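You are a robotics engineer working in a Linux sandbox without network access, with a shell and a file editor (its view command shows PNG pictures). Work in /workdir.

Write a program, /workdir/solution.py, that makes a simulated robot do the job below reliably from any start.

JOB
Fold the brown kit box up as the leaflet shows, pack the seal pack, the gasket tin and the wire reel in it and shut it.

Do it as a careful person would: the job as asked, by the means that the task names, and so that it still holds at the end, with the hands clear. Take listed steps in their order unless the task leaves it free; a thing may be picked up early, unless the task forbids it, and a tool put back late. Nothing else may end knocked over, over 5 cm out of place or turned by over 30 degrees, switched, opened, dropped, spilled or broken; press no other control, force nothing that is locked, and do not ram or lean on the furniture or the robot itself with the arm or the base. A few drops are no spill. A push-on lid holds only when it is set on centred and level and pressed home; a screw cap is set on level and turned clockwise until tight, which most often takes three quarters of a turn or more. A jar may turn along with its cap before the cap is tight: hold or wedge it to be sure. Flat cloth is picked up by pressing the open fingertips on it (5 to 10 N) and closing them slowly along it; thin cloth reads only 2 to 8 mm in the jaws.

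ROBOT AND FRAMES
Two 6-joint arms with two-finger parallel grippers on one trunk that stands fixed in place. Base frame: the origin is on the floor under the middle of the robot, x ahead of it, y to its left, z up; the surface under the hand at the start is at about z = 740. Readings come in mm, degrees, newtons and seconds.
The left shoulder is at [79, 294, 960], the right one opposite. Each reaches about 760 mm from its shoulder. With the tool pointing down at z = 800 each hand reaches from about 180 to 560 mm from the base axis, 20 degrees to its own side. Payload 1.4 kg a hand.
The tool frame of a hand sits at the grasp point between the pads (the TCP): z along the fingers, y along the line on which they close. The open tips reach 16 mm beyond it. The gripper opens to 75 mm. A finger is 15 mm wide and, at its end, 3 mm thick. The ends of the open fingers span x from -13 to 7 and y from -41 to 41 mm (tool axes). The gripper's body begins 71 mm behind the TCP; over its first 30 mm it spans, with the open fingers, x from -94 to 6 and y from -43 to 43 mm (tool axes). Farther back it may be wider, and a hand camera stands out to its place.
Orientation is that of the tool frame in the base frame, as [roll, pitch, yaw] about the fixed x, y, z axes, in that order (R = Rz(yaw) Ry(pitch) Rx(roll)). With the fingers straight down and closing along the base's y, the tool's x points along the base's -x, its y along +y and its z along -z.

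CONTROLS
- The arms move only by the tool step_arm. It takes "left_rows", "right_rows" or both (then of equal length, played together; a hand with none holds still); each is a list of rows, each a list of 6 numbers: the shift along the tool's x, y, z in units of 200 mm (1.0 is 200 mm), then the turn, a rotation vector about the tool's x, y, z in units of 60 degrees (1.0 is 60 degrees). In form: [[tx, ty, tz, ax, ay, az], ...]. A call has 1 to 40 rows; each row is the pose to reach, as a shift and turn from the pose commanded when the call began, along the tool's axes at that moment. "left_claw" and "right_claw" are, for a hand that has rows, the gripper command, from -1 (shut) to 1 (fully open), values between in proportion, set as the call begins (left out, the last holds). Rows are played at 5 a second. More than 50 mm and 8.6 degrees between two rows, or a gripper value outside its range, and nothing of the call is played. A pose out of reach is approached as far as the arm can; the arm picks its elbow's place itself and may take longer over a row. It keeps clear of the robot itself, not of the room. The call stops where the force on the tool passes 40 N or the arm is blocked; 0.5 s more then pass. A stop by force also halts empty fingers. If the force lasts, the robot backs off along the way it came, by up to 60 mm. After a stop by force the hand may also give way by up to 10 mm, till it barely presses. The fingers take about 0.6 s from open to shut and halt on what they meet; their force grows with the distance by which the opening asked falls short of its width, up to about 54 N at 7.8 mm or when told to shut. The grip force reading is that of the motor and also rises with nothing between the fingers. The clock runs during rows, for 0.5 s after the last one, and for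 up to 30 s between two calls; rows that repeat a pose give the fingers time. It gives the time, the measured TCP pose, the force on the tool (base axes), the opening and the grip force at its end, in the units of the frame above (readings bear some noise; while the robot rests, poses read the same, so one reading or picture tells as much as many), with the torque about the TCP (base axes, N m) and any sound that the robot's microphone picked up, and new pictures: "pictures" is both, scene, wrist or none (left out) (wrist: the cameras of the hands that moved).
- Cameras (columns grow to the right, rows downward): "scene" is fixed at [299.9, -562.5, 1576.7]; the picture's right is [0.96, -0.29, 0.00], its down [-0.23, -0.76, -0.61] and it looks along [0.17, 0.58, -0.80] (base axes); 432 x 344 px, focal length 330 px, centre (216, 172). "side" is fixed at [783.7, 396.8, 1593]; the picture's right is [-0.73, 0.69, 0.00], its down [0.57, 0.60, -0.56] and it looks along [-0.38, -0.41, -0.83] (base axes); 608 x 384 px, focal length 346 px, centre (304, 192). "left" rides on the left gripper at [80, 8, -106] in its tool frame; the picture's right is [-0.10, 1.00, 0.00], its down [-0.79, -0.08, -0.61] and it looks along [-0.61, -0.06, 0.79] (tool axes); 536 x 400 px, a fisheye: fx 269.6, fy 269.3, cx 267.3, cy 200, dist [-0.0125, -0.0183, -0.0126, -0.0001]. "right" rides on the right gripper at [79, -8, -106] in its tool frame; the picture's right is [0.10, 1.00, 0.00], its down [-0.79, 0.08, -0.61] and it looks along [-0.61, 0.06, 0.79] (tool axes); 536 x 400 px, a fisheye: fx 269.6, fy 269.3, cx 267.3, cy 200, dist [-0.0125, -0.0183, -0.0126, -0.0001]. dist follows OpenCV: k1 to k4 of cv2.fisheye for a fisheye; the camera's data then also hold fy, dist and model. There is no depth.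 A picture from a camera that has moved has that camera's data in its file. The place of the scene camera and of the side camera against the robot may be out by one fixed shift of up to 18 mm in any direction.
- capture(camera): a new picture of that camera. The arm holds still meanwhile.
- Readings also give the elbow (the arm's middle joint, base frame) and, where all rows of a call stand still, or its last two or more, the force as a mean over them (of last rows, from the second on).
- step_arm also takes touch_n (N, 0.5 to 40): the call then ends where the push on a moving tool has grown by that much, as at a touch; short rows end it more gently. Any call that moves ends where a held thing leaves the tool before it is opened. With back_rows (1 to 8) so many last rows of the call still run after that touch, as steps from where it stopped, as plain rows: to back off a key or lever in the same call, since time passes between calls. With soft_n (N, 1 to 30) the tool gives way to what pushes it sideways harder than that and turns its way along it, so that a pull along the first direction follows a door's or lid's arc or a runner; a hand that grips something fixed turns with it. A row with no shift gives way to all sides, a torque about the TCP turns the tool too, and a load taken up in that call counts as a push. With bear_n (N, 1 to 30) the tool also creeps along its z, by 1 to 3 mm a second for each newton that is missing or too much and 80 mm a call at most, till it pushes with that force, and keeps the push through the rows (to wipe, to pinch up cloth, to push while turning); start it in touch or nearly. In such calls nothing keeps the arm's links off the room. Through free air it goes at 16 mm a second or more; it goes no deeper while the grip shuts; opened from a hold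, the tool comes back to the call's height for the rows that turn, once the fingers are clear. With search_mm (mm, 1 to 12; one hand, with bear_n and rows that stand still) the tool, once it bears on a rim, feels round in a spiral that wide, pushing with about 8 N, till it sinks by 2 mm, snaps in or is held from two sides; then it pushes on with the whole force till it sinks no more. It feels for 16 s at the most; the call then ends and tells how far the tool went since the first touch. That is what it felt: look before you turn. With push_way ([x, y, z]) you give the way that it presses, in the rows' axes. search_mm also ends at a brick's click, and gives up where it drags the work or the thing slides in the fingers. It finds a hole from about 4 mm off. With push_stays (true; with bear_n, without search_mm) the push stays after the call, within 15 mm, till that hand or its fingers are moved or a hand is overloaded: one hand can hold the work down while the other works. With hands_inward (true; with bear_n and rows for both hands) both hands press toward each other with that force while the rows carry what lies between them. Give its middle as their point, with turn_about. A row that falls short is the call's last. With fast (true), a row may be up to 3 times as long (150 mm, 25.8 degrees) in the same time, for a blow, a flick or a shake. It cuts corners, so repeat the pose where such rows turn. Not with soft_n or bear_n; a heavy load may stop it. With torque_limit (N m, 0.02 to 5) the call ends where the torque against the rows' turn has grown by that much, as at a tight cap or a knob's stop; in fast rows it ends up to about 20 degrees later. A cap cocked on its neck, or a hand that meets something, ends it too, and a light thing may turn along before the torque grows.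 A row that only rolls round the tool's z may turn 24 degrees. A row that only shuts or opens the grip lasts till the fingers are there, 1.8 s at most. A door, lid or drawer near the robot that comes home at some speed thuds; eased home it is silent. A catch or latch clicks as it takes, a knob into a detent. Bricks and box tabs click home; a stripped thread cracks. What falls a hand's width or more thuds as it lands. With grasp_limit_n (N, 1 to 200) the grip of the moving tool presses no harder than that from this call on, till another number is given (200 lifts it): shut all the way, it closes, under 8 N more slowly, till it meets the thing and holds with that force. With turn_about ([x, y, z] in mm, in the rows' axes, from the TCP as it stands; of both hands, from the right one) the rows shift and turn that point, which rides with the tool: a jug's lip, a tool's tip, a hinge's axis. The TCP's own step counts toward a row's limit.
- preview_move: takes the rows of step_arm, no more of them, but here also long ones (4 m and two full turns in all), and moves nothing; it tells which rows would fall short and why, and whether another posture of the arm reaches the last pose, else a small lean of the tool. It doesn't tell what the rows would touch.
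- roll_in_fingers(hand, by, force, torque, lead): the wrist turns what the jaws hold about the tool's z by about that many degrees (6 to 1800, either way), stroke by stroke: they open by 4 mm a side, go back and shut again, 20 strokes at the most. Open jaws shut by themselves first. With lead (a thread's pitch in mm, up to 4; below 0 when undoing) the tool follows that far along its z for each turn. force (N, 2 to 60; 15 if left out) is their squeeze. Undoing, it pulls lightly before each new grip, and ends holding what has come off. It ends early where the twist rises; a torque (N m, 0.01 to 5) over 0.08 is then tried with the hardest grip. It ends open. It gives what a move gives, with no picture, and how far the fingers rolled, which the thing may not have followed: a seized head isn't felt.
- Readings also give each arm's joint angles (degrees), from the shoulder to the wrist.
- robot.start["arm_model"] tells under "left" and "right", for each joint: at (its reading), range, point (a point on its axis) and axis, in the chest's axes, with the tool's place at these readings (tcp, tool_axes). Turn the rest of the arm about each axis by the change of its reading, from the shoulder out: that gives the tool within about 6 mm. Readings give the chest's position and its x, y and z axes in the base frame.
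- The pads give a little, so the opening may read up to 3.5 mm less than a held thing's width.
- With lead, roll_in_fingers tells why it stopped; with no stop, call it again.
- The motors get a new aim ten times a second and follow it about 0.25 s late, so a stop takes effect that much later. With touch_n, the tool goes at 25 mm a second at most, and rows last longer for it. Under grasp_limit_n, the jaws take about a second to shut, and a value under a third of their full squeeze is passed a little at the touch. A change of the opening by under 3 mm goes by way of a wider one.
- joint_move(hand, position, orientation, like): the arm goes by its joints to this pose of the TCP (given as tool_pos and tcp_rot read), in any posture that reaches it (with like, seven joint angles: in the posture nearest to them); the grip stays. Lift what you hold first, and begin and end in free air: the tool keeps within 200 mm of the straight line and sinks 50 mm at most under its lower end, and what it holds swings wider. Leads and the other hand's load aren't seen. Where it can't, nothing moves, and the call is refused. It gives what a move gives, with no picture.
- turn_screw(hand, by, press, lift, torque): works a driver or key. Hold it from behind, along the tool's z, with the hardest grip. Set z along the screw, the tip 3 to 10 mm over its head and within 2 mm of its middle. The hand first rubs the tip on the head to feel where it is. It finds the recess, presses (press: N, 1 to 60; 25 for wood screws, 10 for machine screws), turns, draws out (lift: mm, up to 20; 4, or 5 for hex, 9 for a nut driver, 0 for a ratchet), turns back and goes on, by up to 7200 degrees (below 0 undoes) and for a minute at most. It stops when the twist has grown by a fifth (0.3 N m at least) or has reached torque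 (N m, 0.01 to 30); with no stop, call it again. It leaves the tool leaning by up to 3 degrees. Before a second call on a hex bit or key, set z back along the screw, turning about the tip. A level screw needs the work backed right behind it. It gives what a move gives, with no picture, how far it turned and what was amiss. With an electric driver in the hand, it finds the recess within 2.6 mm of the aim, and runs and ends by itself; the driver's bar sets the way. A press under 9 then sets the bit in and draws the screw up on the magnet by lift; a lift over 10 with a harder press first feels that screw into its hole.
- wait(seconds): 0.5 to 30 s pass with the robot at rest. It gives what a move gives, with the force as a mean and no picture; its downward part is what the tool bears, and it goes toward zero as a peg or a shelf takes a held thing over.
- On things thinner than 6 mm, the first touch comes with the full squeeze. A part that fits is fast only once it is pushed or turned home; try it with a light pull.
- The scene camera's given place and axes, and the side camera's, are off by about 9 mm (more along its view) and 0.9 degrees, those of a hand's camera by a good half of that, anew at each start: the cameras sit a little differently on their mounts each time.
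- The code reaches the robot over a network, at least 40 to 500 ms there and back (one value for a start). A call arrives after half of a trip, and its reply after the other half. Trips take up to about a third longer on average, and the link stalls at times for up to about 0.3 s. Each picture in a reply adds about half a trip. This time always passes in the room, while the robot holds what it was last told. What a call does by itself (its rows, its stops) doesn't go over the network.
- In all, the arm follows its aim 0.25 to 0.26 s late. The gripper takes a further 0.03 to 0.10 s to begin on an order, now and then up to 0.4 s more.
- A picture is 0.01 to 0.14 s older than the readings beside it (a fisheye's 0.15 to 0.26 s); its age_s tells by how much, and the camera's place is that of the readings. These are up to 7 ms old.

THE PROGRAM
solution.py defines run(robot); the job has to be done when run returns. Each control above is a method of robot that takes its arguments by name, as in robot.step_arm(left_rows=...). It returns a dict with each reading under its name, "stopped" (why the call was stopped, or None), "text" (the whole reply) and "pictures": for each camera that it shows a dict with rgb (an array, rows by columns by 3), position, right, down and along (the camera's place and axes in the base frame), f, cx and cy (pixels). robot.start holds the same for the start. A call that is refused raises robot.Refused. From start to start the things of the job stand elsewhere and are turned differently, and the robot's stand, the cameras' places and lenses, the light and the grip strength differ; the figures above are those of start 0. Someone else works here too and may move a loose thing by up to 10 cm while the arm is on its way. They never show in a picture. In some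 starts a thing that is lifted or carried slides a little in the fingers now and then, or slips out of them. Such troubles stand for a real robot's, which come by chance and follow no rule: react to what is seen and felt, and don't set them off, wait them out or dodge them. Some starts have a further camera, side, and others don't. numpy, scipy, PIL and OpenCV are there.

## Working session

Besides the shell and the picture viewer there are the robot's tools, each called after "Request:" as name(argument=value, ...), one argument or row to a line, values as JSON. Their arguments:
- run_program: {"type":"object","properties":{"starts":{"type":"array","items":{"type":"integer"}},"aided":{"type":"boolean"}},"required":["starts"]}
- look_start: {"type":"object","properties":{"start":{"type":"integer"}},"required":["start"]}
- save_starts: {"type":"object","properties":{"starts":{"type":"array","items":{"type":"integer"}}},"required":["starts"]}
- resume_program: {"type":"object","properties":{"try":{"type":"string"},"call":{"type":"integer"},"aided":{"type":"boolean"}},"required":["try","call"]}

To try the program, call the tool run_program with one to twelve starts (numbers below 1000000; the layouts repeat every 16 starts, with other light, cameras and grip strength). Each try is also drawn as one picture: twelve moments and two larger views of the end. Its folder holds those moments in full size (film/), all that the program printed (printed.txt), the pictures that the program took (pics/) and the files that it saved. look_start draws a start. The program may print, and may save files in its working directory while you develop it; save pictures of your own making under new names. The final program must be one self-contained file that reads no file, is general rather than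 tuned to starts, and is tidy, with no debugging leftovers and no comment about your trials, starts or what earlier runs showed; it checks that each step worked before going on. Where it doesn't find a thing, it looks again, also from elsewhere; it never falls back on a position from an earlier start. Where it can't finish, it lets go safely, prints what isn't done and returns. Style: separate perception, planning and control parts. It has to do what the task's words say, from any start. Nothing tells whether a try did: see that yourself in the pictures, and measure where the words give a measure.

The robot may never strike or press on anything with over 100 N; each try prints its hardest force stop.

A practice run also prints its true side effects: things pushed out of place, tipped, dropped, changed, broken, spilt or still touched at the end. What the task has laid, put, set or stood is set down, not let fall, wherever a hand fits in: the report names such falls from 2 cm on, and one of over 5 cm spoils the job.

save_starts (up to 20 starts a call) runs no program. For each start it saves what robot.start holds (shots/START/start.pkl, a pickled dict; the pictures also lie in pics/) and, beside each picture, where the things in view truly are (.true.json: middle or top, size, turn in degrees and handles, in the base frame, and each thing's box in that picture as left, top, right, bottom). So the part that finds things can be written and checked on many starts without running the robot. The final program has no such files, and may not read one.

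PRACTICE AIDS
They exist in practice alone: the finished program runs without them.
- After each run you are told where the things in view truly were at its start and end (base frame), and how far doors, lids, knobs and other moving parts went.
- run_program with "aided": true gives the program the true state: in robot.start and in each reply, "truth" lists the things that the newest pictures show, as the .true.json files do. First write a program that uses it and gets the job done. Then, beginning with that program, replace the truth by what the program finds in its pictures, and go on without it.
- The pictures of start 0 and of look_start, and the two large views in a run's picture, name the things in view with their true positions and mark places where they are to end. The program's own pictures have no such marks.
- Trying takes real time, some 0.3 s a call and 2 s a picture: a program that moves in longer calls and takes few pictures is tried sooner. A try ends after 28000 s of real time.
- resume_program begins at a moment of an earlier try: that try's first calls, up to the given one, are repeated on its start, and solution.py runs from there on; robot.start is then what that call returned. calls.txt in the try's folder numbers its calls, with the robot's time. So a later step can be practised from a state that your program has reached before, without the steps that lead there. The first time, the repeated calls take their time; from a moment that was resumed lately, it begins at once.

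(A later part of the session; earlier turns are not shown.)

Request:
run_program(
  starts=[4,27,16,18,19,21,24,26,28],
  aided=true,
)

```text
start 4: the program ran to its end; ended at 1303 s after 469 calls; force stops 0; side effects: none; picture: runs/068_start4/film.png
truly, at the start (base frame, mm): brown kit box middle [385.0, 93.0, 741.0], turned -169.0 degrees; seal pack middle [265.0, 358.0, 750.0], turned 80.0 degrees; brown kit box inside top [385.0, 91.0, 743.0], turned -169.0 degrees; gasket tin middle [521.0, 286.0, 749.0], turned 124.0 degrees; wire reel middle [289.0, -296.0, 749.0], turned 158.0 degrees; brown kit box right back ear middle [295.0, -31.0, 741.0], turned to 0.0 degrees (shut 90.0, open 0.0); brown kit box right side middle [276.0, 73.0, 741.0], turned to 0.0 degrees (shut 90.0, open 0.0); brown kit box right lid wing middle [325.0, -132.0, 741.0], turned to 0.0 degrees (shut 90.0, open 0.0); brown kit box back wall middle [405.0, -11.0, 741.0], turned to -0.0 degrees (shut 90.0, open 0.0); brown kit box inner wall middle [355.0, 252.0, 741.0], turned to 0.0 degrees (shut 90.0, open 0.0); brown kit box wall top middle [360.0, 225.0, 741.0], turned to -0.0 degrees (shut 90.0, open 0.0); brown kit box front wall middle [365.0, 198.0, 741.0], turned to -0.0 degrees (shut 90.0, open 0.0); brown kit box right front ear middle [256.0, 178.0, 741.0], turned to -0.0 degrees (shut 90.0, open 0.0); brown kit box lid middle [423.0, -111.0, 741.0], turned to 0.0 degrees (shut 90.0, open 0.0); brown kit box left front ear middle [474.0, 219.0, 741.0], turned to -0.0 degrees (shut 90.0, open 0.0); brown kit box left back ear middle [514.0, 10.0, 741.0], turned to 0.0 degrees (shut 90.0, open 0.0)
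truly, at the end (base frame, mm): brown kit box middle [424.0, 57.0, 741.0], turned 178.0 degrees; seal pack middle [390.0, 84.0, 753.0], turned 179.0 degrees; brown kit box inside top [424.0, 55.0, 743.0], turned 178.0 degrees; gasket tin middle [463.0, 86.0, 752.0], turned 96.0 degrees; wire reel middle [435.0, 17.0, 752.0], turned 163.0 degrees; brown kit box wall top middle [426.0, 135.0, 791.0], turned to 80.7 degrees (shut 90.0, open 0.0); brown kit box front wall middle [426.0, 138.0, 766.0], turned to 89.5 degrees (shut 90.0, open 0.0); brown kit box inner wall middle [426.0, 132.0, 767.0], turned to 98.7 degrees (shut 90.0, open 0.0); brown kit box left front ear middle [483.0, 134.0, 766.0], turned to 89.6 degrees (shut 90.0, open 0.0); brown kit box lid flap middle [426.0, 127.0, 764.0], turned to 85.6 degrees (shut 90.0, open 0.0); brown kit box right front ear middle [368.0, 137.0, 766.0], turned to 89.6 degrees (shut 90.0, open 0.0); brown kit box lid middle [423.0, 50.0, 787.0], turned to 93.9 degrees (shut 90.0, open 0.0); brown kit box left lid wing middle [505.0, 51.0, 768.0], turned to 92.1 degrees (shut 90.0, open 0.0); brown kit box left side middle [510.0, 54.0, 766.0], turned to 89.7 degrees (shut 90.0, open 0.0); brown kit box back wall middle [421.0, -25.0, 766.0], turned to 88.5 degrees (shut 90.0, open 0.0); brown kit box right back ear middle [362.0, -19.0, 766.0], turned to 91.1 degrees (shut 90.0, open 0.0)
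truly, parts that move: brown kit box right back ear turns from 90 (shut) to 0 (open) degrees: 0 at the start, -0.8 to 155.6 on the way, 91.1 at the end; brown kit box right side turns from 90 (shut) to 0 (open) degrees: 0 at the start, 0 to 134.6 on the way, 88.7 at the end; brown kit box right lid wing turns from 90 (shut) to 0 (open) degrees: 0 at the start, 0 to 142.1 on the way, 87.9 at the end; brown kit box back wall turns from 90 (shut) to 0 (open) degrees: -0 at the start, -3.7 to 90.5 on the way, 88.5 at the end; brown kit box inner wall turns from 90 (shut) to 0 (open) degrees: 0 at the start, 0 to 108.6 on the way, 98.7 at the end; brown kit box wall top turns from 90 (shut) to 0 (open) degrees: -0 at the start, -0 to 96.5 on the way, 80.7 at the end; brown kit box front wall turns from 90 (shut) to 0 (open) degrees: -0 at the start, -0.1 to 94.1 on the way, 89.5 at the end; brown kit box right front ear turns from 90 (shut) to 0 (open) degrees: -0 at the start, -0.8 to 147.1 on the way, 89.6 at the end
reached 13

start 27: the program ran to its end; ended at 1073 s after 454 calls; force stops 0; side effects: none; picture: runs/068_start27/film.png
truly, at the start (base frame, mm): brown kit box middle [325.0, -53.0, 741.0], turned -160.0 degrees; seal pack middle [272.0, 235.0, 750.0], turned 14.0 degrees; brown kit box inside top [325.0, -54.0, 743.0], turned -160.0 degrees; gasket tin middle [443.0, 264.0, 749.0], turned -27.0 degrees; wire reel middle [350.0, -468.0, 749.0], turned 81.0 degrees; brown kit box back wall middle [361.0, -153.0, 741.0], turned to -0.0 degrees (shut 90.0, open 0.0); brown kit box left front ear middle [392.0, 86.0, 741.0], turned to -0.0 degrees (shut 90.0, open 0.0); brown kit box right back ear middle [257.0, -190.0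, 741.0], turned to 0.0 degrees (shut 90.0, open 0.0); brown kit box right side middle [220.0, -91.0, 741.0], turned to 0.0 degrees (shut 90.0, open 0.0); brown kit box inner wall middle [269.0, 99.0, 741.0], turned to 0.0 degrees (shut 90.0, open 0.0); brown kit box wall top middle [278.0, 73.0, 741.0], turned to -0.0 degrees (shut 90.0, open 0.0); brown kit box front wall middle [288.0, 47.0, 741.0], turned to -0.0 degrees (shut 90.0, open 0.0); brown kit box lid middle [396.0, -247.0, 741.0], turned to 0.0 degrees (shut 90.0, open 0.0); brown kit box left back ear middle [465.0, -114.0, 741.0], turned to 0.0 degrees (shut 90.0, open 0.0); brown kit box right lid wing middle [302.0, -285.0, 741.0], turned to 0.0 degrees (shut 90.0, open 0.0); brown kit box left side middle [429.0, -15.0, 741.0], turned to 0.0 degrees (shut 90.0, open 0.0)
truly, at the end (base frame, mm): brown kit box middle [420.0, 32.0, 741.0], turned -179.0 degrees; seal pack middle [389.0, 60.0, 753.0], turned -176.0 degrees; brown kit box inside top [420.0, 30.0, 743.0], turned -179.0 degrees; gasket tin middle [458.0, 63.0, 752.0], turned -128.0 degrees; wire reel middle [436.0, -2.0, 752.0], turned 160.0 degrees; brown kit box wall top middle [419.0, 110.0, 791.0], turned to 81.1 degrees (shut 90.0, open 0.0); brown kit box front wall middle [419.0, 113.0, 766.0], turned to 89.5 degrees (shut 90.0, open 0.0); brown kit box inner wall middle [419.0, 106.0, 767.0], turned to 97.9 degrees (shut 90.0, open 0.0); brown kit box left front ear middle [476.0, 111.0, 766.0], turned to 89.6 degrees (shut 90.0, open 0.0); brown kit box lid flap middle [419.0, 102.0, 764.0], turned to 84.9 degrees (shut 90.0, open 0.0); brown kit box lid middle [420.0, 25.0, 787.0], turned to 94.8 degrees (shut 90.0, open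 0.0); brown kit box left side middle [506.0, 33.0, 766.0], turned to 90.2 degrees (shut 90.0, open 0.0); brown kit box left lid wing middle [502.0, 28.0, 768.0], turned to 89.7 degrees (shut 90.0, open 0.0); brown kit box right back ear middle [362.0, -47.0, 766.0], turned to 90.1 degrees (shut 90.0, open 0.0); brown kit box back wall middle [421.0, -51.0, 766.0], turned to 87.6 degrees (shut 90.0, open 0.0); brown kit box right lid wing middle [338.0, 26.0, 768.0], turned to 88.7 degrees (shut 90.0, open 0.0)
truly, parts that move: brown kit box back wall turns from 90 (shut) to 0 (open) degrees: -0 at the start, -1.5 to 90.5 on the way, 87.6 at the end; brown kit box left front ear turns from 90 (shut) to 0 (open) degrees: -0 at the start, -1.3 to 148.4 on the way, 89.6 at the end; brown kit box right back ear turns from 90 (shut) to 0 (open) degrees: 0 at the start, -0.4 to 154.5 on the way, 90.1 at the end; brown kit box right side turns from 90 (shut) to 0 (open) degrees: 0 at the start, 0 to 134.4 on the way, 88.7 at the end; brown kit box inner wall turns from 90 (shut) to 0 (open) degrees: 0 at the start, 0 to 110.2 on the way, 97.9 at the end; brown kit box wall top turns from 90 (shut) to 0 (open) degrees: -0 at the start, -0 to 98.4 on the way, 81.1 at the end; brown kit box front wall turns from 90 (shut) to 0 (open) degrees: -0 at the start, -0.1 to 94.2 on the way, 89.5 at the end; brown kit box lid turns from 90 (shut) to 0 (open) degrees: 0 at the start, 0 to 94.8 on the way, 94.8 at the end
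reached 13

start 16: the program ran to its end; ended at 956 s after 414 calls; force stops 0; side effects: none; picture: runs/068_start16/film.png
truly, at the start (base frame, mm): brown kit box middle [478.0, 70.0, 741.0], turned 166.0 degrees; seal pack middle [410.0, 310.0, 750.0], turned 142.0 degrees; brown kit box inside top [478.0, 69.0, 743.0], turned 166.0 degrees; gasket tin middle [625.0, 303.0, 749.0], turned -106.0 degrees; wire reel middle [470.0, -361.0, 749.0], turned 126.0 degrees; brown kit box right front ear middle [396.0, 201.0, 741.0], turned to -0.0 degrees (shut 90.0, open 0.0); brown kit box right side middle [370.0, 97.0, 741.0], turned to 0.0 degrees (shut 90.0, open 0.0); brown kit box right back ear middle [346.0, -6.0, 741.0], turned to 0.0 degrees (shut 90.0, open 0.0); brown kit box right lid wing middle [331.0, -110.0, 741.0], turned to 0.0 degrees (shut 90.0, open 0.0); brown kit box wall top middle [510.0, 201.0, 741.0], turned to -0.0 degrees (shut 90.0, open 0.0); brown kit box inner wall middle [516.0, 227.0, 741.0], turned to -0.0 degrees (shut 90.0, open 0.0); brown kit box front wall middle [503.0, 174.0, 741.0], turned to -0.0 degrees (shut 90.0, open 0.0); brown kit box lid middle [429.0, -131.0, 741.0], turned to -0.0 degrees (shut 90.0, open 0.0); brown kit box back wall middle [453.0, -33.0, 741.0], turned to -0.0 degrees (shut 90.0, open 0.0); scrap tray middle [530.0, 435.0, 752.0], turned -90.0 degrees; brown kit box lid flap middle [407.0, -225.0, 741.0], turned to 0.0 degrees (shut 90.0, open 0.0)
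truly, at the end (base frame, mm): brown kit box middle [465.0, 44.0, 741.0], turned 176.0 degrees; seal pack middle [430.0, 77.0, 753.0], turned 177.0 degrees; brown kit box inside top [465.0, 43.0, 743.0], turned 176.0 degrees; gasket tin middle [506.0, 73.0, 752.0], turned -130.0 degrees; wire reel middle [473.0, 7.0, 752.0], turned 45.0 degrees; brown kit box wall top middle [471.0, 123.0, 791.0], turned to 80.1 degrees (shut 90.0, open 0.0); brown kit box front wall middle [471.0, 126.0, 766.0], turned to 89.5 degrees (shut 90.0, open 0.0); brown kit box inner wall middle [471.0, 119.0, 768.0], turned to 99.0 degrees (shut 90.0, open 0.0); brown kit box left front ear middle [528.0, 118.0, 766.0], turned to 89.6 degrees (shut 90.0, open 0.0); brown kit box lid flap middle [471.0, 114.0, 764.0], turned to 85.2 degrees (shut 90.0, open 0.0); brown kit box right front ear middle [414.0, 127.0, 766.0], turned to 89.6 degrees (shut 90.0, open 0.0); brown kit box lid middle [465.0, 37.0, 787.0], turned to 94.5 degrees (shut 90.0, open 0.0); brown kit box left lid wing middle [546.0, 34.0, 769.0], turned to 91.8 degrees (shut 90.0, open 0.0); brown kit box left side middle [552.0, 38.0, 766.0], turned to 89.7 degrees (shut 90.0, open 0.0); brown kit box back wall middle [459.0, -38.0, 766.0], turned to 87.7 degrees (shut 90.0, open 0.0); brown kit box right back ear middle [401.0, -29.0, 766.0], turned to 90.9 degrees (shut 90.0, open 0.0)
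truly, parts that move: brown kit box right front ear turns from 90 (shut) to 0 (open) degrees: -0 at the start, -0 to 146.7 on the way, 89.6 at the end; brown kit box right side turns from 90 (shut) to 0 (open) degrees: 0 at the start, 0 to 133 on the way, 88.7 at the end; brown kit box right back ear turns from 90 (shut) to 0 (open) degrees: 0 at the start, 0 to 154.1 on the way, 90.9 at the end; brown kit box right lid wing turns from 90 (shut) to 0 (open) degrees: 0 at the start, 0 to 153 on the way, 90 at the end; brown kit box wall top turns from 90 (shut) to 0 (open) degrees: -0 at the start, -0 to 95.7 on the way, 80.1 at the end; brown kit box inner wall turns from 90 (shut) to 0 (open) degrees: -0 at the start, -0 to 110.7 on the way, 99 at the end; brown kit box front wall turns from 90 (shut) to 0 (open) degrees: -0 at the start, -2.3 to 93.5 on the way, 89.5 at the end; brown kit box lid turns from 90 (shut) to 0 (open) degrees: -0 at the start, -0 to 94.5 on the way, 94.5 at the end
reached 13

start 18: the program ran to its end; ended at 1227 s after 493 calls; force stops 1, the hardest at 40 N; side effects: none; picture: runs/068_start18/film.png
truly, at the start (base frame, mm): brown kit box middle [366.0, 74.0, 741.0], turned 158.0 degrees; seal pack middle [246.0, 334.0, 750.0], turned 58.0 degrees; brown kit box inside top [365.0, 72.0, 743.0], turned 158.0 degrees; gasket tin middle [487.0, 304.0, 749.0], turned 85.0 degrees; wire reel middle [268.0, -343.0, 749.0], turned 75.0 degrees; brown kit box back wall middle [326.0, -25.0, 741.0], turned to -0.0 degrees (shut 90.0, open 0.0); brown kit box lid middle [287.0, -118.0, 741.0], turned to -0.0 degrees (shut 90.0, open 0.0); brown kit box left lid wing middle [380.0, -159.0, 741.0], turned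 to 0.0 degrees (shut 90.0, open 0.0); brown kit box left back ear middle [429.0, -66.0, 741.0], turned to 0.0 degrees (shut 90.0, open 0.0); brown kit box right lid wing middle [193.0, -83.0, 741.0], turned to 0.0 degrees (shut 90.0, open 0.0); brown kit box right back ear middle [223.0, 18.0, 741.0], turned to 0.0 degrees (shut 90.0, open 0.0); brown kit box lid flap middle [251.0, -207.0, 741.0], turned to 0.0 degrees (shut 90.0, open 0.0); brown kit box right front ear middle [304.0, 215.0, 741.0], turned to -0.0 degrees (shut 90.0, open 0.0); brown kit box left side middle [469.0, 31.0, 741.0], turned to 0.0 degrees (shut 90.0, open 0.0); brown kit box wall top middle [417.0, 198.0, 741.0], turned to -0.0 degrees (shut 90.0, open 0.0); brown kit box front wall middle [406.0, 172.0, 741.0], turned to -0.0 degrees (shut 90.0, open 0.0)
truly, at the end (base frame, mm): brown kit box middle [438.0, 36.0, 741.0], turned -176.0 degrees; brown kit box inside top [438.0, 35.0, 743.0], turned -176.0 degrees; gasket tin middle [472.0, 68.0, 752.0], turned 67.0 degrees; wire reel middle [452.0, -1.0, 752.0], turned 76.0 degrees; brown kit box wall top middle [432.0, 115.0, 791.0], turned to 80.5 degrees (shut 90.0, open 0.0); brown kit box left front ear middle [488.0, 119.0, 766.0], turned to 89.6 degrees (shut 90.0, open 0.0); brown kit box front wall middle [431.0, 118.0, 766.0], turned to 89.5 degrees (shut 90.0, open 0.0); brown kit box inner wall middle [432.0, 111.0, 767.0], turned to 98.5 degrees (shut 90.0, open 0.0); brown kit box lid flap middle [432.0, 106.0, 764.0], turned to 85.1 degrees (shut 90.0, open 0.0); brown kit box lid middle [438.0, 29.0, 787.0], turned to 94.6 degrees (shut 90.0, open 0.0); brown kit box right front ear middle [374.0, 110.0, 766.0],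 turned to 89.6 degrees (shut 90.0, open 0.0); brown kit box left side middle [524.0, 43.0, 766.0], turned to 90.9 degrees (shut 90.0, open 0.0); brown kit box left lid wing middle [520.0, 38.0, 768.0], turned to 88.6 degrees (shut 90.0, open 0.0); brown kit box right back ear middle [385.0, -46.0, 766.0], turned to 90.6 degrees (shut 90.0, open 0.0); brown kit box back wall middle [444.0, -46.0, 766.0], turned to 87.7 degrees (shut 90.0, open 0.0); brown kit box left back ear middle [502.0, -37.0, 766.0], turned to 90.0 degrees (shut 90.0, open 0.0)
truly, parts that move: brown kit box back wall turns from 90 (shut) to 0 (open) degrees: -0 at the start, -2.2 to 90.5 on the way, 87.7 at the end; brown kit box lid turns from 90 (shut) to 0 (open) degrees: -0 at the start, -0.1 to 94.6 on the way, 94.6 at the end; brown kit box left lid wing turns from 90 (shut) to 0 (open) degrees: 0 at the start, 0 to 149.1 on the way, 88.6 at the end; brown kit box left back ear turns from 90 (shut) to 0 (open) degrees: 0 at the start, -1.1 to 155.7 on the way, 90 at the end; brown kit box right lid wing turns from 90 (shut) to 0 (open) degrees: 0 at the start, 0 to 153 on the way, 90.2 at the end; brown kit box right back ear turns from 90 (shut) to 0 (open) degrees: 0 at the start, 0 to 153.4 on the way, 90.6 at the end; brown kit box lid flap turns from 90 (shut) to 0 (open) degrees: 0 at the start, -13.2 to 112.5 on the way, 85.1 at the end; brown kit box right front ear turns from 90 (shut) to 0 (open) degrees: -0 at the start, -0 to 147.3 on the way, 89.6 at the end
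reached 13

start 19: the program ran to its end; ended at 1075 s after 443 calls; force stops 0; side effects: none; picture: runs/068_start19/film.png
truly, at the start (base frame, mm): brown kit box middle [386.0, -195.0, 741.0], turned 149.0 degrees; seal pack middle [330.0, 199.0, 750.0], turned 167.0 degrees; brown kit box inside top [386.0, -196.0, 743.0], turned 149.0 degrees; gasket tin middle [448.0, 172.0, 749.0], turned -145.0 degrees; wire reel middle [262.0, -565.0, 749.0], turned -54.0 degrees; brown kit box right front ear middle [347.0, -45.0, 741.0], turned to -0.0 degrees (shut 90.0, open 0.0); brown kit box right side middle [291.0, -137.0, 741.0], turned to 0.0 degrees (shut 90.0, open 0.0); brown kit box back wall middle [332.0, -286.0, 741.0], turned to -0.0 degrees (shut 90.0, open 0.0); brown kit box lid middle [279.0, -372.0, 741.0], turned to -0.0 degrees (shut 90.0, open 0.0); brown kit box wall top middle [456.0, -80.0, 741.0], turned to -0.0 degrees (shut 90.0, open 0.0); brown kit box front wall middle [441.0, -103.0, 741.0], turned to -0.0 degrees (shut 90.0, open 0.0); brown kit box inner wall middle [470.0, -56.0, 741.0], turned to 0.0 degrees (shut 90.0, open 0.0); brown kit box right back ear middle [237.0, -228.0, 741.0], turned to 0.0 degrees (shut 90.0, open 0.0); brown kit box right lid wing middle [191.0, -323.0, 741.0], turned to 0.0 degrees (shut 90.0, open 0.0); brown kit box left lid wing middle [364.0, -427.0, 741.0], turned to 0.0 degrees (shut 90.0, open 0.0); brown kit box left back ear middle [427.0, -342.0, 741.0], turned to 0.0 degrees (shut 90.0, open 0.0)
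truly, at the end (base frame, mm): brown kit box middle [434.0, 36.0, 741.0], turned 179.0 degrees; seal pack middle [405.0, 64.0, 753.0], turned -180.0 degrees; brown kit box inside top [434.0, 35.0, 743.0], turned 179.0 degrees; gasket tin middle [473.0, 66.0, 752.0], turned 52.0 degrees; wire reel middle [445.0, 3.0, 752.0], turned 64.0 degrees; brown kit box wall top middle [436.0, 115.0, 791.0], turned to 81.0 degrees (shut 90.0, open 0.0); brown kit box front wall middle [436.0, 118.0, 766.0], turned to 89.5 degrees (shut 90.0, open 0.0); brown kit box inner wall middle [436.0, 111.0, 767.0], turned to 98.2 degrees (shut 90.0, open 0.0); brown kit box left front ear middle [494.0, 113.0, 766.0], turned to 89.6 degrees (shut 90.0, open 0.0); brown kit box lid flap middle [436.0, 107.0, 765.0], turned to 85.3 degrees (shut 90.0, open 0.0); brown kit box right front ear middle [379.0, 116.0, 766.0], turned to 89.6 degrees (shut 90.0, open 0.0); brown kit box lid middle [434.0, 29.0, 788.0], turned to 94.3 degrees (shut 90.0, open 0.0); brown kit box left lid wing middle [516.0, 30.0, 769.0], turned to 91.5 degrees (shut 90.0, open 0.0); brown kit box left side middle [521.0, 34.0, 766.0], turned to 89.7 degrees (shut 90.0, open 0.0); brown kit box back wall middle [432.0, -46.0, 766.0], turned to 87.8 degrees (shut 90.0, open 0.0); brown kit box right back ear middle [373.0, -40.0, 766.0], turned to 91.1 degrees (shut 90.0, open 0.0)
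truly, parts that move: brown kit box right front ear turns from 90 (shut) to 0 (open) degrees: -0 at the start, -0.7 to 146.3 on the way, 89.6 at the end; brown kit box right side turns from 90 (shut) to 0 (open) degrees: 0 at the start, 0 to 134.6 on the way, 88.7 at the end; brown kit box back wall turns from 90 (shut) to 0 (open) degrees: -0 at the start, -2.7 to 90.5 on the way, 87.8 at the end; brown kit box lid turns from 90 (shut) to 0 (open) degrees: -0 at the start, -0 to 94.3 on the way, 94.3 at the end; brown kit box wall top turns from 90 (shut) to 0 (open) degrees: -0 at the start, -0.3 to 98.4 on the way, 81 at the end; brown kit box front wall turns from 90 (shut) to 0 (open) degrees: -0 at the start, -1.7 to 93.6 on the way, 89.5 at the end; brown kit box inner wall turns from 90 (shut) to 0 (open) degrees: 0 at the start, 0 to 109.2 on the way, 98.2 at the end; brown kit box right back ear turns from 90 (shut) to 0 (open) degrees: 0 at the start, -0.7 to 154.3 on the way, 91.1 at the end
reached 13

start 21: the program ran to its end; ended at 1109 s after 477 calls; force stops 0; side effects: none; picture: runs/068_start21/film.png
truly, at the start (base frame, mm): brown kit box middle [474.0, -52.0, 741.0], turned 157.0 degrees; seal pack middle [512.0, 242.0, 750.0], turned 68.0 degrees; brown kit box inside top [473.0, -53.0, 743.0], turned 157.0 degrees; gasket tin middle [400.0, 180.0, 749.0], turned 57.0 degrees; wire reel middle [448.0, -413.0, 749.0], turned -43.0 degrees; brown kit box right back ear middle [330.0, -105.0, 741.0], turned to 0.0 degrees (shut 90.0, open 0.0); brown kit box back wall middle [432.0, -150.0, 741.0], turned to -0.0 degrees (shut 90.0, open 0.0); brown kit box right lid wing middle [298.0, -205.0, 741.0], turned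 to 0.0 degrees (shut 90.0, open 0.0); brown kit box lid middle [392.0, -242.0, 741.0], turned to -0.0 degrees (shut 90.0, open 0.0); brown kit box right front ear middle [414.0, 91.0, 741.0], turned to -0.0 degrees (shut 90.0, open 0.0); brown kit box right side middle [372.0, -8.0, 741.0], turned to -0.0 degrees (shut 90.0, open 0.0); brown kit box lid flap middle [354.0, -331.0, 741.0], turned to 0.0 degrees (shut 90.0, open 0.0); brown kit box left lid wing middle [483.0, -285.0, 741.0], turned to 0.0 degrees (shut 90.0, open 0.0); brown kit box left back ear middle [534.0, -193.0, 741.0], turned to 0.0 degrees (shut 90.0, open 0.0); brown kit box inner wall middle [538.0, 97.0, 741.0], turned to -0.0 degrees (shut 90.0, open 0.0); brown kit box wall top middle [527.0, 71.0, 741.0], turned to -0.0 degrees (shut 90.0, open 0.0)
truly, at the end (base frame, mm): brown kit box middle [472.0, 24.0, 741.0], turned 178.0 degrees; seal pack middle [442.0, 50.0, 753.0], turned -1.0 degrees; brown kit box inside top [472.0, 22.0, 743.0], turned 178.0 degrees; gasket tin middle [509.0, 51.0, 752.0], turned 18.0 degrees; wire reel middle [482.0, -12.0, 752.0], turned 33.0 degrees; brown kit box wall top middle [475.0, 102.0, 791.0], turned to 80.4 degrees (shut 90.0, open 0.0); brown kit box front wall middle [475.0, 106.0, 766.0], turned to 89.5 degrees (shut 90.0, open 0.0); brown kit box inner wall middle [475.0, 99.0, 767.0], turned to 98.8 degrees (shut 90.0, open 0.0); brown kit box left front ear middle [533.0, 100.0, 766.0], turned to 89.6 degrees (shut 90.0, open 0.0); brown kit box lid flap middle [475.0, 94.0, 764.0], turned to 84.9 degrees (shut 90.0, open 0.0); brown kit box right front ear middle [418.0, 105.0, 766.0], turned to 89.6 degrees (shut 90.0, open 0.0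); brown kit box lid middle [472.0, 17.0, 787.0], turned to 94.7 degrees (shut 90.0, open 0.0); brown kit box back wall middle [469.0, -59.0, 766.0], turned to 87.7 degrees (shut 90.0, open 0.0); brown kit box right back ear middle [410.0, -52.0, 766.0], turned to 90.8 degrees (shut 90.0, open 0.0); brown kit box left lid wing middle [553.0, 16.0, 768.0], turned to 92.2 degrees (shut 90.0, open 0.0); brown kit box left side middle [559.0, 21.0, 766.0], turned to 89.7 degrees (shut 90.0, open 0.0)
truly, parts that move: brown kit box right back ear turns from 90 (shut) to 0 (open) degrees: 0 at the start, 0 to 154.4 on the way, 90.8 at the end; brown kit box back wall turns from 90 (shut) to 0 (open) degrees: -0 at the start, -0.1 to 90.5 on the way, 87.7 at the end; brown kit box right lid wing turns from 90 (shut) to 0 (open) degrees: 0 at the start, 0 to 152.2 on the way, 89.7 at the end; brown kit box lid turns from 90 (shut) to 0 (open) degrees: -0 at the start, -0 to 94.7 on the way, 94.7 at the end; brown kit box right front ear turns from 90 (shut) to 0 (open) degrees: -0 at the start, -0 to 147.4 on the way, 89.6 at the end; brown kit box right side turns from 90 (shut) to 0 (open) degrees: -0 at the start, -0 to 133.2 on the way, 88.7 at the end; brown kit box lid flap turns from 90 (shut) to 0 (open) degrees: 0 at the start, -16.7 to 108.9 on the way, 84.9 at the end; brown kit box left lid wing turns from 90 (shut) to 0 (open) degrees: 0 at the start, 0 to 155.6 on the way, 92.2 at the end
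reached 13

start 24: the program ran to its end; ended at 1562 s after 605 calls; force stops 0; side effects: kit box lid is still touched; picture: runs/068_start24/film.png
truly, at the start (base frame, mm): brown kit box middle [412.0, -82.0, 741.0], turned -174.0 degrees; seal pack middle [423.0, 163.0, 750.0], turned 98.0 degrees; brown kit box inside top [412.0, -84.0, 743.0], turned -174.0 degrees; gasket tin middle [561.0, 121.0, 749.0], turned 148.0 degrees; wire reel middle [429.0, -482.0, 749.0], turned -59.0 degrees; brown kit box right back ear middle [313.0, -200.0, 741.0], turned to 0.0 degrees (shut 90.0, open 0.0); brown kit box right side middle [302.0, -95.0, 741.0], turned to 0.0 degrees (shut 90.0, open 0.0); diaphragm middle [420.0, 525.0, 751.0], turned -90.0 degrees; brown kit box back wall middle [424.0, -188.0, 741.0], turned to -0.0 degrees (shut 90.0, open 0.0); brown kit box right lid wing middle [335.0, -303.0, 741.0], turned to 0.0 degrees (shut 90.0, open 0.0); scrap tray middle [480.0, 385.0, 752.0], turned -90.0 degrees; ring nut middle [375.0, 620.0, 748.0], turned -90.0 degrees; brown kit box right front ear middle [290.0, 12.0, 741.0], turned to -0.0 degrees (shut 90.0, open 0.0); brown kit box lid middle [435.0, -288.0, 741.0], turned to 0.0 degrees (shut 90.0, open 0.0); brown kit box front wall middle [400.0, 23.0, 741.0], turned to -0.0 degrees (shut 90.0, open 0.0); brown kit box left back ear middle [534.0, -175.0, 741.0], turned to 0.0 degrees (shut 90.0, open 0.0)
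truly, at the end (base frame, mm): brown kit box middle [432.0, 89.0, 741.0], turned -160.0 degrees; seal pack middle [395.0, 99.0, 753.0], turned -160.0 degrees; brown kit box inside top [433.0, 87.0, 743.0], turned -160.0 degrees; gasket tin middle [460.0, 127.0, 752.0], turned 158.0 degrees; wire reel middle [458.0, 57.0, 752.0], turned 0.0 degrees; brown kit box right lid wing middle [372.0, -4.0, 849.0], turned to 71.4 degrees (shut 90.0, open 0.0); brown kit box lid middle [461.0, 9.0, 852.0], turned to 57.5 degrees (shut 90.0, open 0.0); brown kit box lid flap middle [446.0, 51.0, 931.0], turned to 51.3 degrees (shut 90.0, open 0.0); brown kit box right back ear middle [402.0, -5.0, 767.0], turned to 90.2 degrees (shut 90.0, open 0.0); brown kit box back wall middle [465.0, -2.0, 761.0], turned to 52.5 degrees (shut 90.0, open 0.0); brown kit box wall top middle [406.0, 163.0, 791.0], turned to 79.6 degrees (shut 90.0, open 0.0); brown kit box left lid wing middle [531.0, 54.0, 849.0], turned to 90.6 degrees (shut 90.0, open 0.0); brown kit box front wall middle [404.0, 166.0, 766.0], turned to 89.5 degrees (shut 90.0, open 0.0); brown kit box inner wall middle [407.0, 159.0, 768.0], turned to 99.4 degrees (shut 90.0, open 0.0); brown kit box right front ear middle [351.0, 143.0, 767.0], turned to 89.9 degrees (shut 90.0, open 0.0); brown kit box right side middle [350.0, 60.0, 766.0], turned to 88.6 degrees (shut 90.0, open 0.0)
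truly, parts that move: brown kit box right back ear turns from 90 (shut) to 0 (open) degrees: 0 at the start, -0.9 to 153.7 on the way, 90.2 at the end; brown kit box right side turns from 90 (shut) to 0 (open) degrees: 0 at the start, 0 to 134.7 on the way, 88.6 at the end; brown kit box back wall turns from 90 (shut) to 0 (open) degrees: -0 at the start, -1.6 to 90.7 on the way, 52.5 at the end; brown kit box right lid wing turns from 90 (shut) to 0 (open) degrees: 0 at the start, 0 to 142.4 on the way, 71.4 at the end; brown kit box right front ear turns from 90 (shut) to 0 (open) degrees: -0 at the start, -0.9 to 146.1 on the way, 89.9 at the end; brown kit box lid turns from 90 (shut) to 0 (open) degrees: 0 at the start, 0 to 84.9 on the way, 57.5 at the end; brown kit box front wall turns from 90 (shut) to 0 (open) degrees: -0 at the start, -0.6 to 94 on the way, 89.5 at the end; brown kit box left back ear turns from 90 (shut) to 0 (open) degrees: 0 at the start, -1.1 to 155 on the way, 91.2 at the end
reached 12

start 26: the program ran to its end; ended at 1167 s after 460 calls; force stops 0; side effects: none; picture: runs/068_start26/film.png
truly, at the start (base frame, mm): brown kit box middle [475.0, 85.0, 741.0], turned -162.0 degrees; seal pack middle [419.0, 399.0, 750.0], turned 20.0 degrees; brown kit box inside top [476.0, 83.0, 743.0], turned -162.0 degrees; gasket tin middle [545.0, 319.0, 749.0], turned 176.0 degrees; wire reel middle [525.0, -344.0, 749.0], turned -146.0 degrees; brown kit box right back ear middle [402.0, -50.0, 741.0], turned to 0.0 degrees (shut 90.0, open 0.0); brown kit box right lid wing middle [443.0, -147.0, 741.0], turned to 0.0 degrees (shut 90.0, open 0.0); brown kit box right side middle [369.0, 51.0, 741.0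], turned to 0.0 degrees (shut 90.0, open 0.0); brown kit box back wall middle [508.0, -17.0, 741.0], turned to -0.0 degrees (shut 90.0, open 0.0); brown kit box lid middle [538.0, -113.0, 741.0], turned to 0.0 degrees (shut 90.0, open 0.0); brown kit box right front ear middle [336.0, 153.0, 741.0], turned to -0.0 degrees (shut 90.0, open 0.0); brown kit box lid flap middle [568.0, -205.0, 741.0], turned to 0.0 degrees (shut 90.0, open 0.0); diaphragm middle [470.0, 625.0, 751.0], turned -90.0 degrees; brown kit box front wall middle [443.0, 186.0, 741.0], turned to -0.0 degrees (shut 90.0, open 0.0); ring nut middle [425.0, 720.0, 748.0], turned -90.0 degrees; brown kit box left back ear middle [613.0, 18.0, 741.0], turned to 0.0 degrees (shut 90.0, open 0.0)
truly, at the end (base frame, mm): brown kit box middle [456.0, 42.0, 741.0], turned 177.0 degrees; brown kit box inside top [456.0, 41.0, 743.0], turned 177.0 degrees; gasket tin middle [497.0, 70.0, 752.0], turned -66.0 degrees; wire reel middle [463.0, 6.0, 752.0], turned -89.0 degrees; brown kit box wall top middle [460.0, 121.0, 791.0], turned to 80.8 degrees (shut 90.0, open 0.0); brown kit box front wall middle [460.0, 124.0, 766.0], turned to 89.5 degrees (shut 90.0, open 0.0); brown kit box inner wall middle [460.0, 117.0, 767.0], turned to 98.2 degrees (shut 90.0, open 0.0); brown kit box left front ear middle [517.0, 118.0, 766.0], turned to 89.6 degrees (shut 90.0, open 0.0); brown kit box lid flap middle [459.0, 112.0, 765.0], turned to 85.4 degrees (shut 90.0, open 0.0); brown kit box right front ear middle [402.0, 123.0, 766.0], turned to 89.6 degrees (shut 90.0, open 0.0); brown kit box lid middle [456.0, 35.0, 788.0], turned to 94.4 degrees (shut 90.0, open 0.0); brown kit box left lid wing middle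 [538.0, 34.0, 769.0], turned to 88.9 degrees (shut 90.0, open 0.0); brown kit box left side middle [543.0, 38.0, 766.0], turned to 89.7 degrees (shut 90.0, open 0.0); brown kit box back wall middle [452.0, -40.0, 766.0], turned to 87.5 degrees (shut 90.0, open 0.0); brown kit box right back ear middle [393.0, -33.0, 766.0], turned to 89.4 degrees (shut 90.0, open 0.0); brown kit box right lid wing middle [374.0, 42.0, 769.0], turned to 89.2 degrees (shut 90.0, open 0.0)
truly, parts that move: brown kit box right back ear turns from 90 (shut) to 0 (open) degrees: 0 at the start, 0 to 154.2 on the way, 89.4 at the end; brown kit box right lid wing turns from 90 (shut) to 0 (open) degrees: 0 at the start, 0 to 150.9 on the way, 89.2 at the end; brown kit box right side turns from 90 (shut) to 0 (open) degrees: 0 at the start, 0 to 132.1 on the way, 88.7 at the end; brown kit box back wall turns from 90 (shut) to 0 (open) degrees: -0 at the start, -2.1 to 90.5 on the way, 87.5 at the end; brown kit box lid turns from 90 (shut) to 0 (open) degrees: 0 at the start, -0.1 to 94.4 on the way, 94.4 at the end; brown kit box right front ear turns from 90 (shut) to 0 (open) degrees: -0 at the start, -0 to 146.3 on the way, 89.6 at the end; brown kit box lid flap turns from 90 (shut) to 0 (open) degrees: 0 at the start, -15.4 to 114.5 on the way, 85.4 at the end; brown kit box front wall turns from 90 (shut) to 0 (open) degrees: -0 at the start, -2.6 to 93.8 on the way, 89.5 at the end
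reached 13

start 28: the program ran to its end; ended at 973 s after 362 calls; force stops 0; side effects: none; picture: runs/068_start28/film.png
truly, at the start (base frame, mm): brown kit box middle [424.0, 27.0, 741.0], turned -175.0 degrees; seal pack middle [353.0, 302.0, 750.0], turned 137.0 degrees; brown kit box inside top [425.0, 25.0, 743.0], turned -175.0 degrees; gasket tin middle [560.0, 323.0, 749.0], turned 17.0 degrees; wire reel middle [328.0, -396.0, 749.0], turned -145.0 degrees; brown kit box right back ear middle [322.0, -88.0, 741.0], turned to 0.0 degrees (shut 90.0, open 0.0); brown kit box inner wall middle [411.0, 188.0, 741.0], turned to 0.0 degrees (shut 90.0, open 0.0); brown kit box wall top middle [414.0, 160.0, 741.0], turned to -0.0 degrees (shut 90.0, open 0.0); brown kit box right front ear middle [305.0, 125.0, 741.0], turned to -0.0 degrees (shut 90.0, open 0.0); brown kit box front wall middle [416.0, 133.0, 741.0], turned to -0.0 degrees (shut 90.0, open 0.0); brown kit box right side middle [314.0, 18.0, 741.0], turned to 0.0 degrees (shut 90.0, open 0.0); brown kit box back wall middle [433.0, -79.0, 741.0], turned to -0.0 degrees (shut 90.0, open 0.0); brown kit box right lid wing middle [341.0, -191.0, 741.0], turned to 0.0 degrees (shut 90.0, open 0.0); brown kit box lid middle [441.0, -180.0, 741.0], turned to 0.0 degrees (shut 90.0, open 0.0); brown kit box left front ear middle [526.0, 143.0, 741.0], turned to -0.0 degrees (shut 90.0, open 0.0); brown kit box left back ear middle [544.0, -70.0, 741.0], turned to 0.0 degrees (shut 90.0, open 0.0)
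truly, at the end (base frame, mm): brown kit box middle [451.0, -75.0, 742.0], turned -180.0 degrees; seal pack middle [353.0, 302.0, 750.0], turned 137.0 degrees; brown kit box inside top [451.0, -77.0, 743.0], turned -180.0 degrees; gasket tin middle [560.0, 323.0, 749.0], turned 17.0 degrees; wire reel middle [328.0, -396.0, 749.0], turned -145.0 degrees; brown kit box inner wall middle [450.0, 47.0, 782.0], turned to 6.9 degrees (shut 90.0, open 0.0); brown kit box right lid wing middle [351.0, -284.0, 761.0], turned to -0.2 degrees (shut 90.0, open 0.0); brown kit box right back ear middle [387.0, -155.0, 771.0], turned to 87.4 degrees (shut 90.0, open 0.0); brown kit box wall top middle [450.0, 54.0, 756.0], turned to 84.3 degrees (shut 90.0, open 0.0); brown kit box left front ear middle [513.0, 7.0, 771.0], turned to 83.3 degrees (shut 90.0, open 0.0); brown kit box front wall middle [450.0, 30.0, 747.0], turned to 12.5 degrees (shut 90.0, open 0.0); brown kit box lid middle [452.0, -280.0, 760.0], turned to 14.3 degrees (shut 90.0, open 0.0); brown kit box right front ear middle [387.0, 4.0, 772.0], turned to 86.3 degrees (shut 90.0, open 0.0); brown kit box back wall middle [452.0, -182.0, 742.0], turned to -0.2 degrees (shut 90.0, open 0.0); brown kit box lid flap middle [453.0, -371.0, 790.0], turned to 17.8 degrees (shut 90.0, open 0.0); brown kit box right side middle [359.0, -76.0, 766.0], turned to 77.7 degrees (shut 90.0, open 0.0)
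truly, parts that move: brown kit box right back ear turns from 90 (shut) to 0 (open) degrees: 0 at the start, -0.2 to 154.6 on the way, 87.4 at the end; brown kit box inner wall turns from 90 (shut) to 0 (open) degrees: 0 at the start, -1 to 27.9 on the way, 6.9 at the end; brown kit box wall top turns from 90 (shut) to 0 (open) degrees: -0 at the start, -0 to 150.7 on the way, 84.3 at the end; brown kit box right front ear turns from 90 (shut) to 0 (open) degrees: -0 at the start, -0 to 147.7 on the way, 86.3 at the end; brown kit box front wall turns from 90 (shut) to 0 (open) degrees: -0 at the start, -2.8 to 99.8 on the way, 12.5 at the end; brown kit box right side turns from 90 (shut) to 0 (open) degrees: 0 at the start, 0 to 131.3 on the way, 77.7 at the end; brown kit box back wall turns from 90 (shut) to 0 (open) degrees: -0 at the start, -1.8 to 13.1 on the way, -0.2 at the end; brown kit box right lid wing turns from 90 (shut) to 0 (open) degrees: 0 at the start, -0.2 to 0.1 on the way, -0.2 at the end
reached 7
```

```bash
cd /workdir; sed -n '/== 6/,$p' runs/068_start28/dev.txt | cut -c1-220
```

```text
== 6 raise the front wall call 207 real 1037
[221] t570 n2 q0.87 at 412,17,-0.6 err -10.6,-0.4,-0.6 FW=7/7
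[243] t614 n2 q0.80 at 412,15,-0.6 err -11.4,-1.7,-0.6 FW=55/58 WT=26/31 IW=12/2
== 7 lock the inner wall call 243 real 1155
  T0 [246] lock_front FW91 WT85 IW13 nFE114 nS92 d [0. 0. 0.] z0 L [32. 67. 46.] w52 F[ 1.  0. 11.] R [ -2. -38.   1.] w0 F[-1.  0. 20.]
  T1 [248] squeeze FW90 WT84 IW15 nFE113 nS92 d [0. 0. 0.] z0 L [33. 66. 44.] w40 F[-2.  2. 12.] R [ -2. -38.   1.] w0 F[-1. -1. 21.]
  T2 [250] squeeze FW91 WT82 IW6 nFE107 nS88 d [ 0. -1.  0.] z0 L [35. 74. 52.] w0 F[-1.  1. 13.] R [ -2. -39.   1.] w0 F[-2. -1. 20.]
  T3 [252] squeeze FW91 WT82 IW6 nFE107 nS88 d [ 0. -1.  0.] z0 L [35. 74. 52.] w0 F[ 0.  1. 13.] R [ -2. -39.   1.] w0 F[-1. -1. 20.]
  T4 [255] press_tabs FW91 WT84 IW9 nFE106 nS89 d [ 0. -1.  0.] z0 L [35. 74. 52.] w0 F[-1.  2. 11.] R [-49.  87.  63.] w0 F[-2. -2.  2.]
  T5 [257] press_tabs FW91 WT89 IW7 nFE106 nS91 d [ 0. -1.  0.] z0 L [35. 74. 50.] w0 F[-2.  0. 14.] R [-49.  86.  56.] w0 F[-1. -2.  7.]
  T6 [259] press_tabs FW91 WT92 IW4 nFE106 nS91 d [ 0. -1.  0.] z1 L [35. 75. 49.] w0 F[-1.  1. 20.] R [-50.  85.  54.] w0 F[-2. -3. 12.]
  T7 [261] press_tabs FW91 WT93 IW4 nFE106 nS92 d [ 0. -1.  0.] z1 L [35. 76. 48.] w0 F[-2. -0. 24.] R [-50.  85.  53.] w0 F[-1. -1. 16.]
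  T8 [263] press_tabs FW91 WT93 IW4 nFE106 nS92 d [ 0. -1.  0.] z1 L [35. 75. 51.] w0 F[-2.  1. 12.] R [-50.  11.  71.] w0 F[ 0.  0. -0.]
  T9 [265] lock_front FW80 WT85 IW28 nFE92 nS90 d [ 1. -2.  0.] z0 L [36. 72. 44.] w46 F[-2. -0.  6.] R [-50.  11.  71.] w0 F[ 1.  0. -1.]
  T10 [267] lock_front FW72 WT63 IW13 nFE86 nS78 d [ -3. -11.   1.] z1 L [30. 77. 77.] w46 F[ 0.  0. -1.] R [-50.  11.  71.] w0 F[1. 1. 0.]
[275] t678 n4 q0.78 at 412,4,2.3 err -9.7,-0.3,-0.7 FW=58/58 WT=46/54 IW=20/12 nS=77/78 nFE=55/86 fS=78/79 fFE=101/90
  T11 [278] lock_front FW7 WT105 IW18 nFE82 nS78 d [0. 0. 0.] z0 L [30. 93. 24.] w53 F[-0.  2.  3.] R [ -2. -40.   1.] w0 F[-2. -1. 21.]
  T12 [280] squeeze FW-0 WT114 IW10 nFE82 nS78 d [0. 0. 0.] z0 L [ 29. 108.  17.] w27 F[-1.  5.  4.] R [ -2. -40.   1.] w0 F[-2. -0. 21.]
  T13 [282] squeeze FW3 WT103 IW-1 nFE82 nS78 d [0. 0. 1.] z0 L [ 28. 122.  22.] w10 F[0. 5. 6.] R [ -1. -40.   1.] w0 F[-1. -1. 20.]
  T14 [284] squeeze FW2 WT96 IW6 nFE82 nS78 d [0. 0. 1.] z0 L [ 28. 122.  23.] w11 F[-1.  7.  3.] R [ -1. -40.   1.] w0 F[-1. -2. 21.]
  # 286 ['stopped in row 9 (left hand): the held thing left the tool; the commanded pose is now the measured one']
  MISHAP ('stopped in row 9 (left hand): the held thing left the tool; the commanded pose is now the measured one',) ['play:1518', 'follow:1446', 'follow:2276', 'unpin:1681']
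  anchor left [0.7 1. ] [1.  0.3] False
  anchor right [4.7 0.8] [2.4 0.4] False
[299] t744 n4 q0.80 at 420,-28,1.9 err -9.8,-0.6,-0.1 FW=15/16 WT=55/64 IW=19/8 nS=78/78 nFE=85/82 fS=79/79 fFE=77/73 fBE=88/76
[320] t823 n4 q0.78 at 425,-74,0.5 err -9.9,-0.2,-0.5 FW=13/14 WT=53/67 IW=26/8 nS=78/78 nFE=88/85 fS=75/75 fFE=78/76 fBE=87/75
[341] t896 n4 q0.77 at 435,-75,0.7 err -10.7,0.2,-0.3 FW=12/12 WT=61/81 IW=30/6 nS=78/78 nFE=90/86 fS=80/79 fFE=86/83 fBE=87/75
[362] t972 n4 q0.76 at 441,-75,0.0 err -10.2,0.1,0.0 FW=12/12 WT=63/84 IW=33/7 nS=78/78 nFE=90/86 fS=79/79 fFE=86/83 fBE=87/75
('FAILED', Failed('the inner wall does not stay in'))
== end 7 call 362 clock 972 real 1822
```

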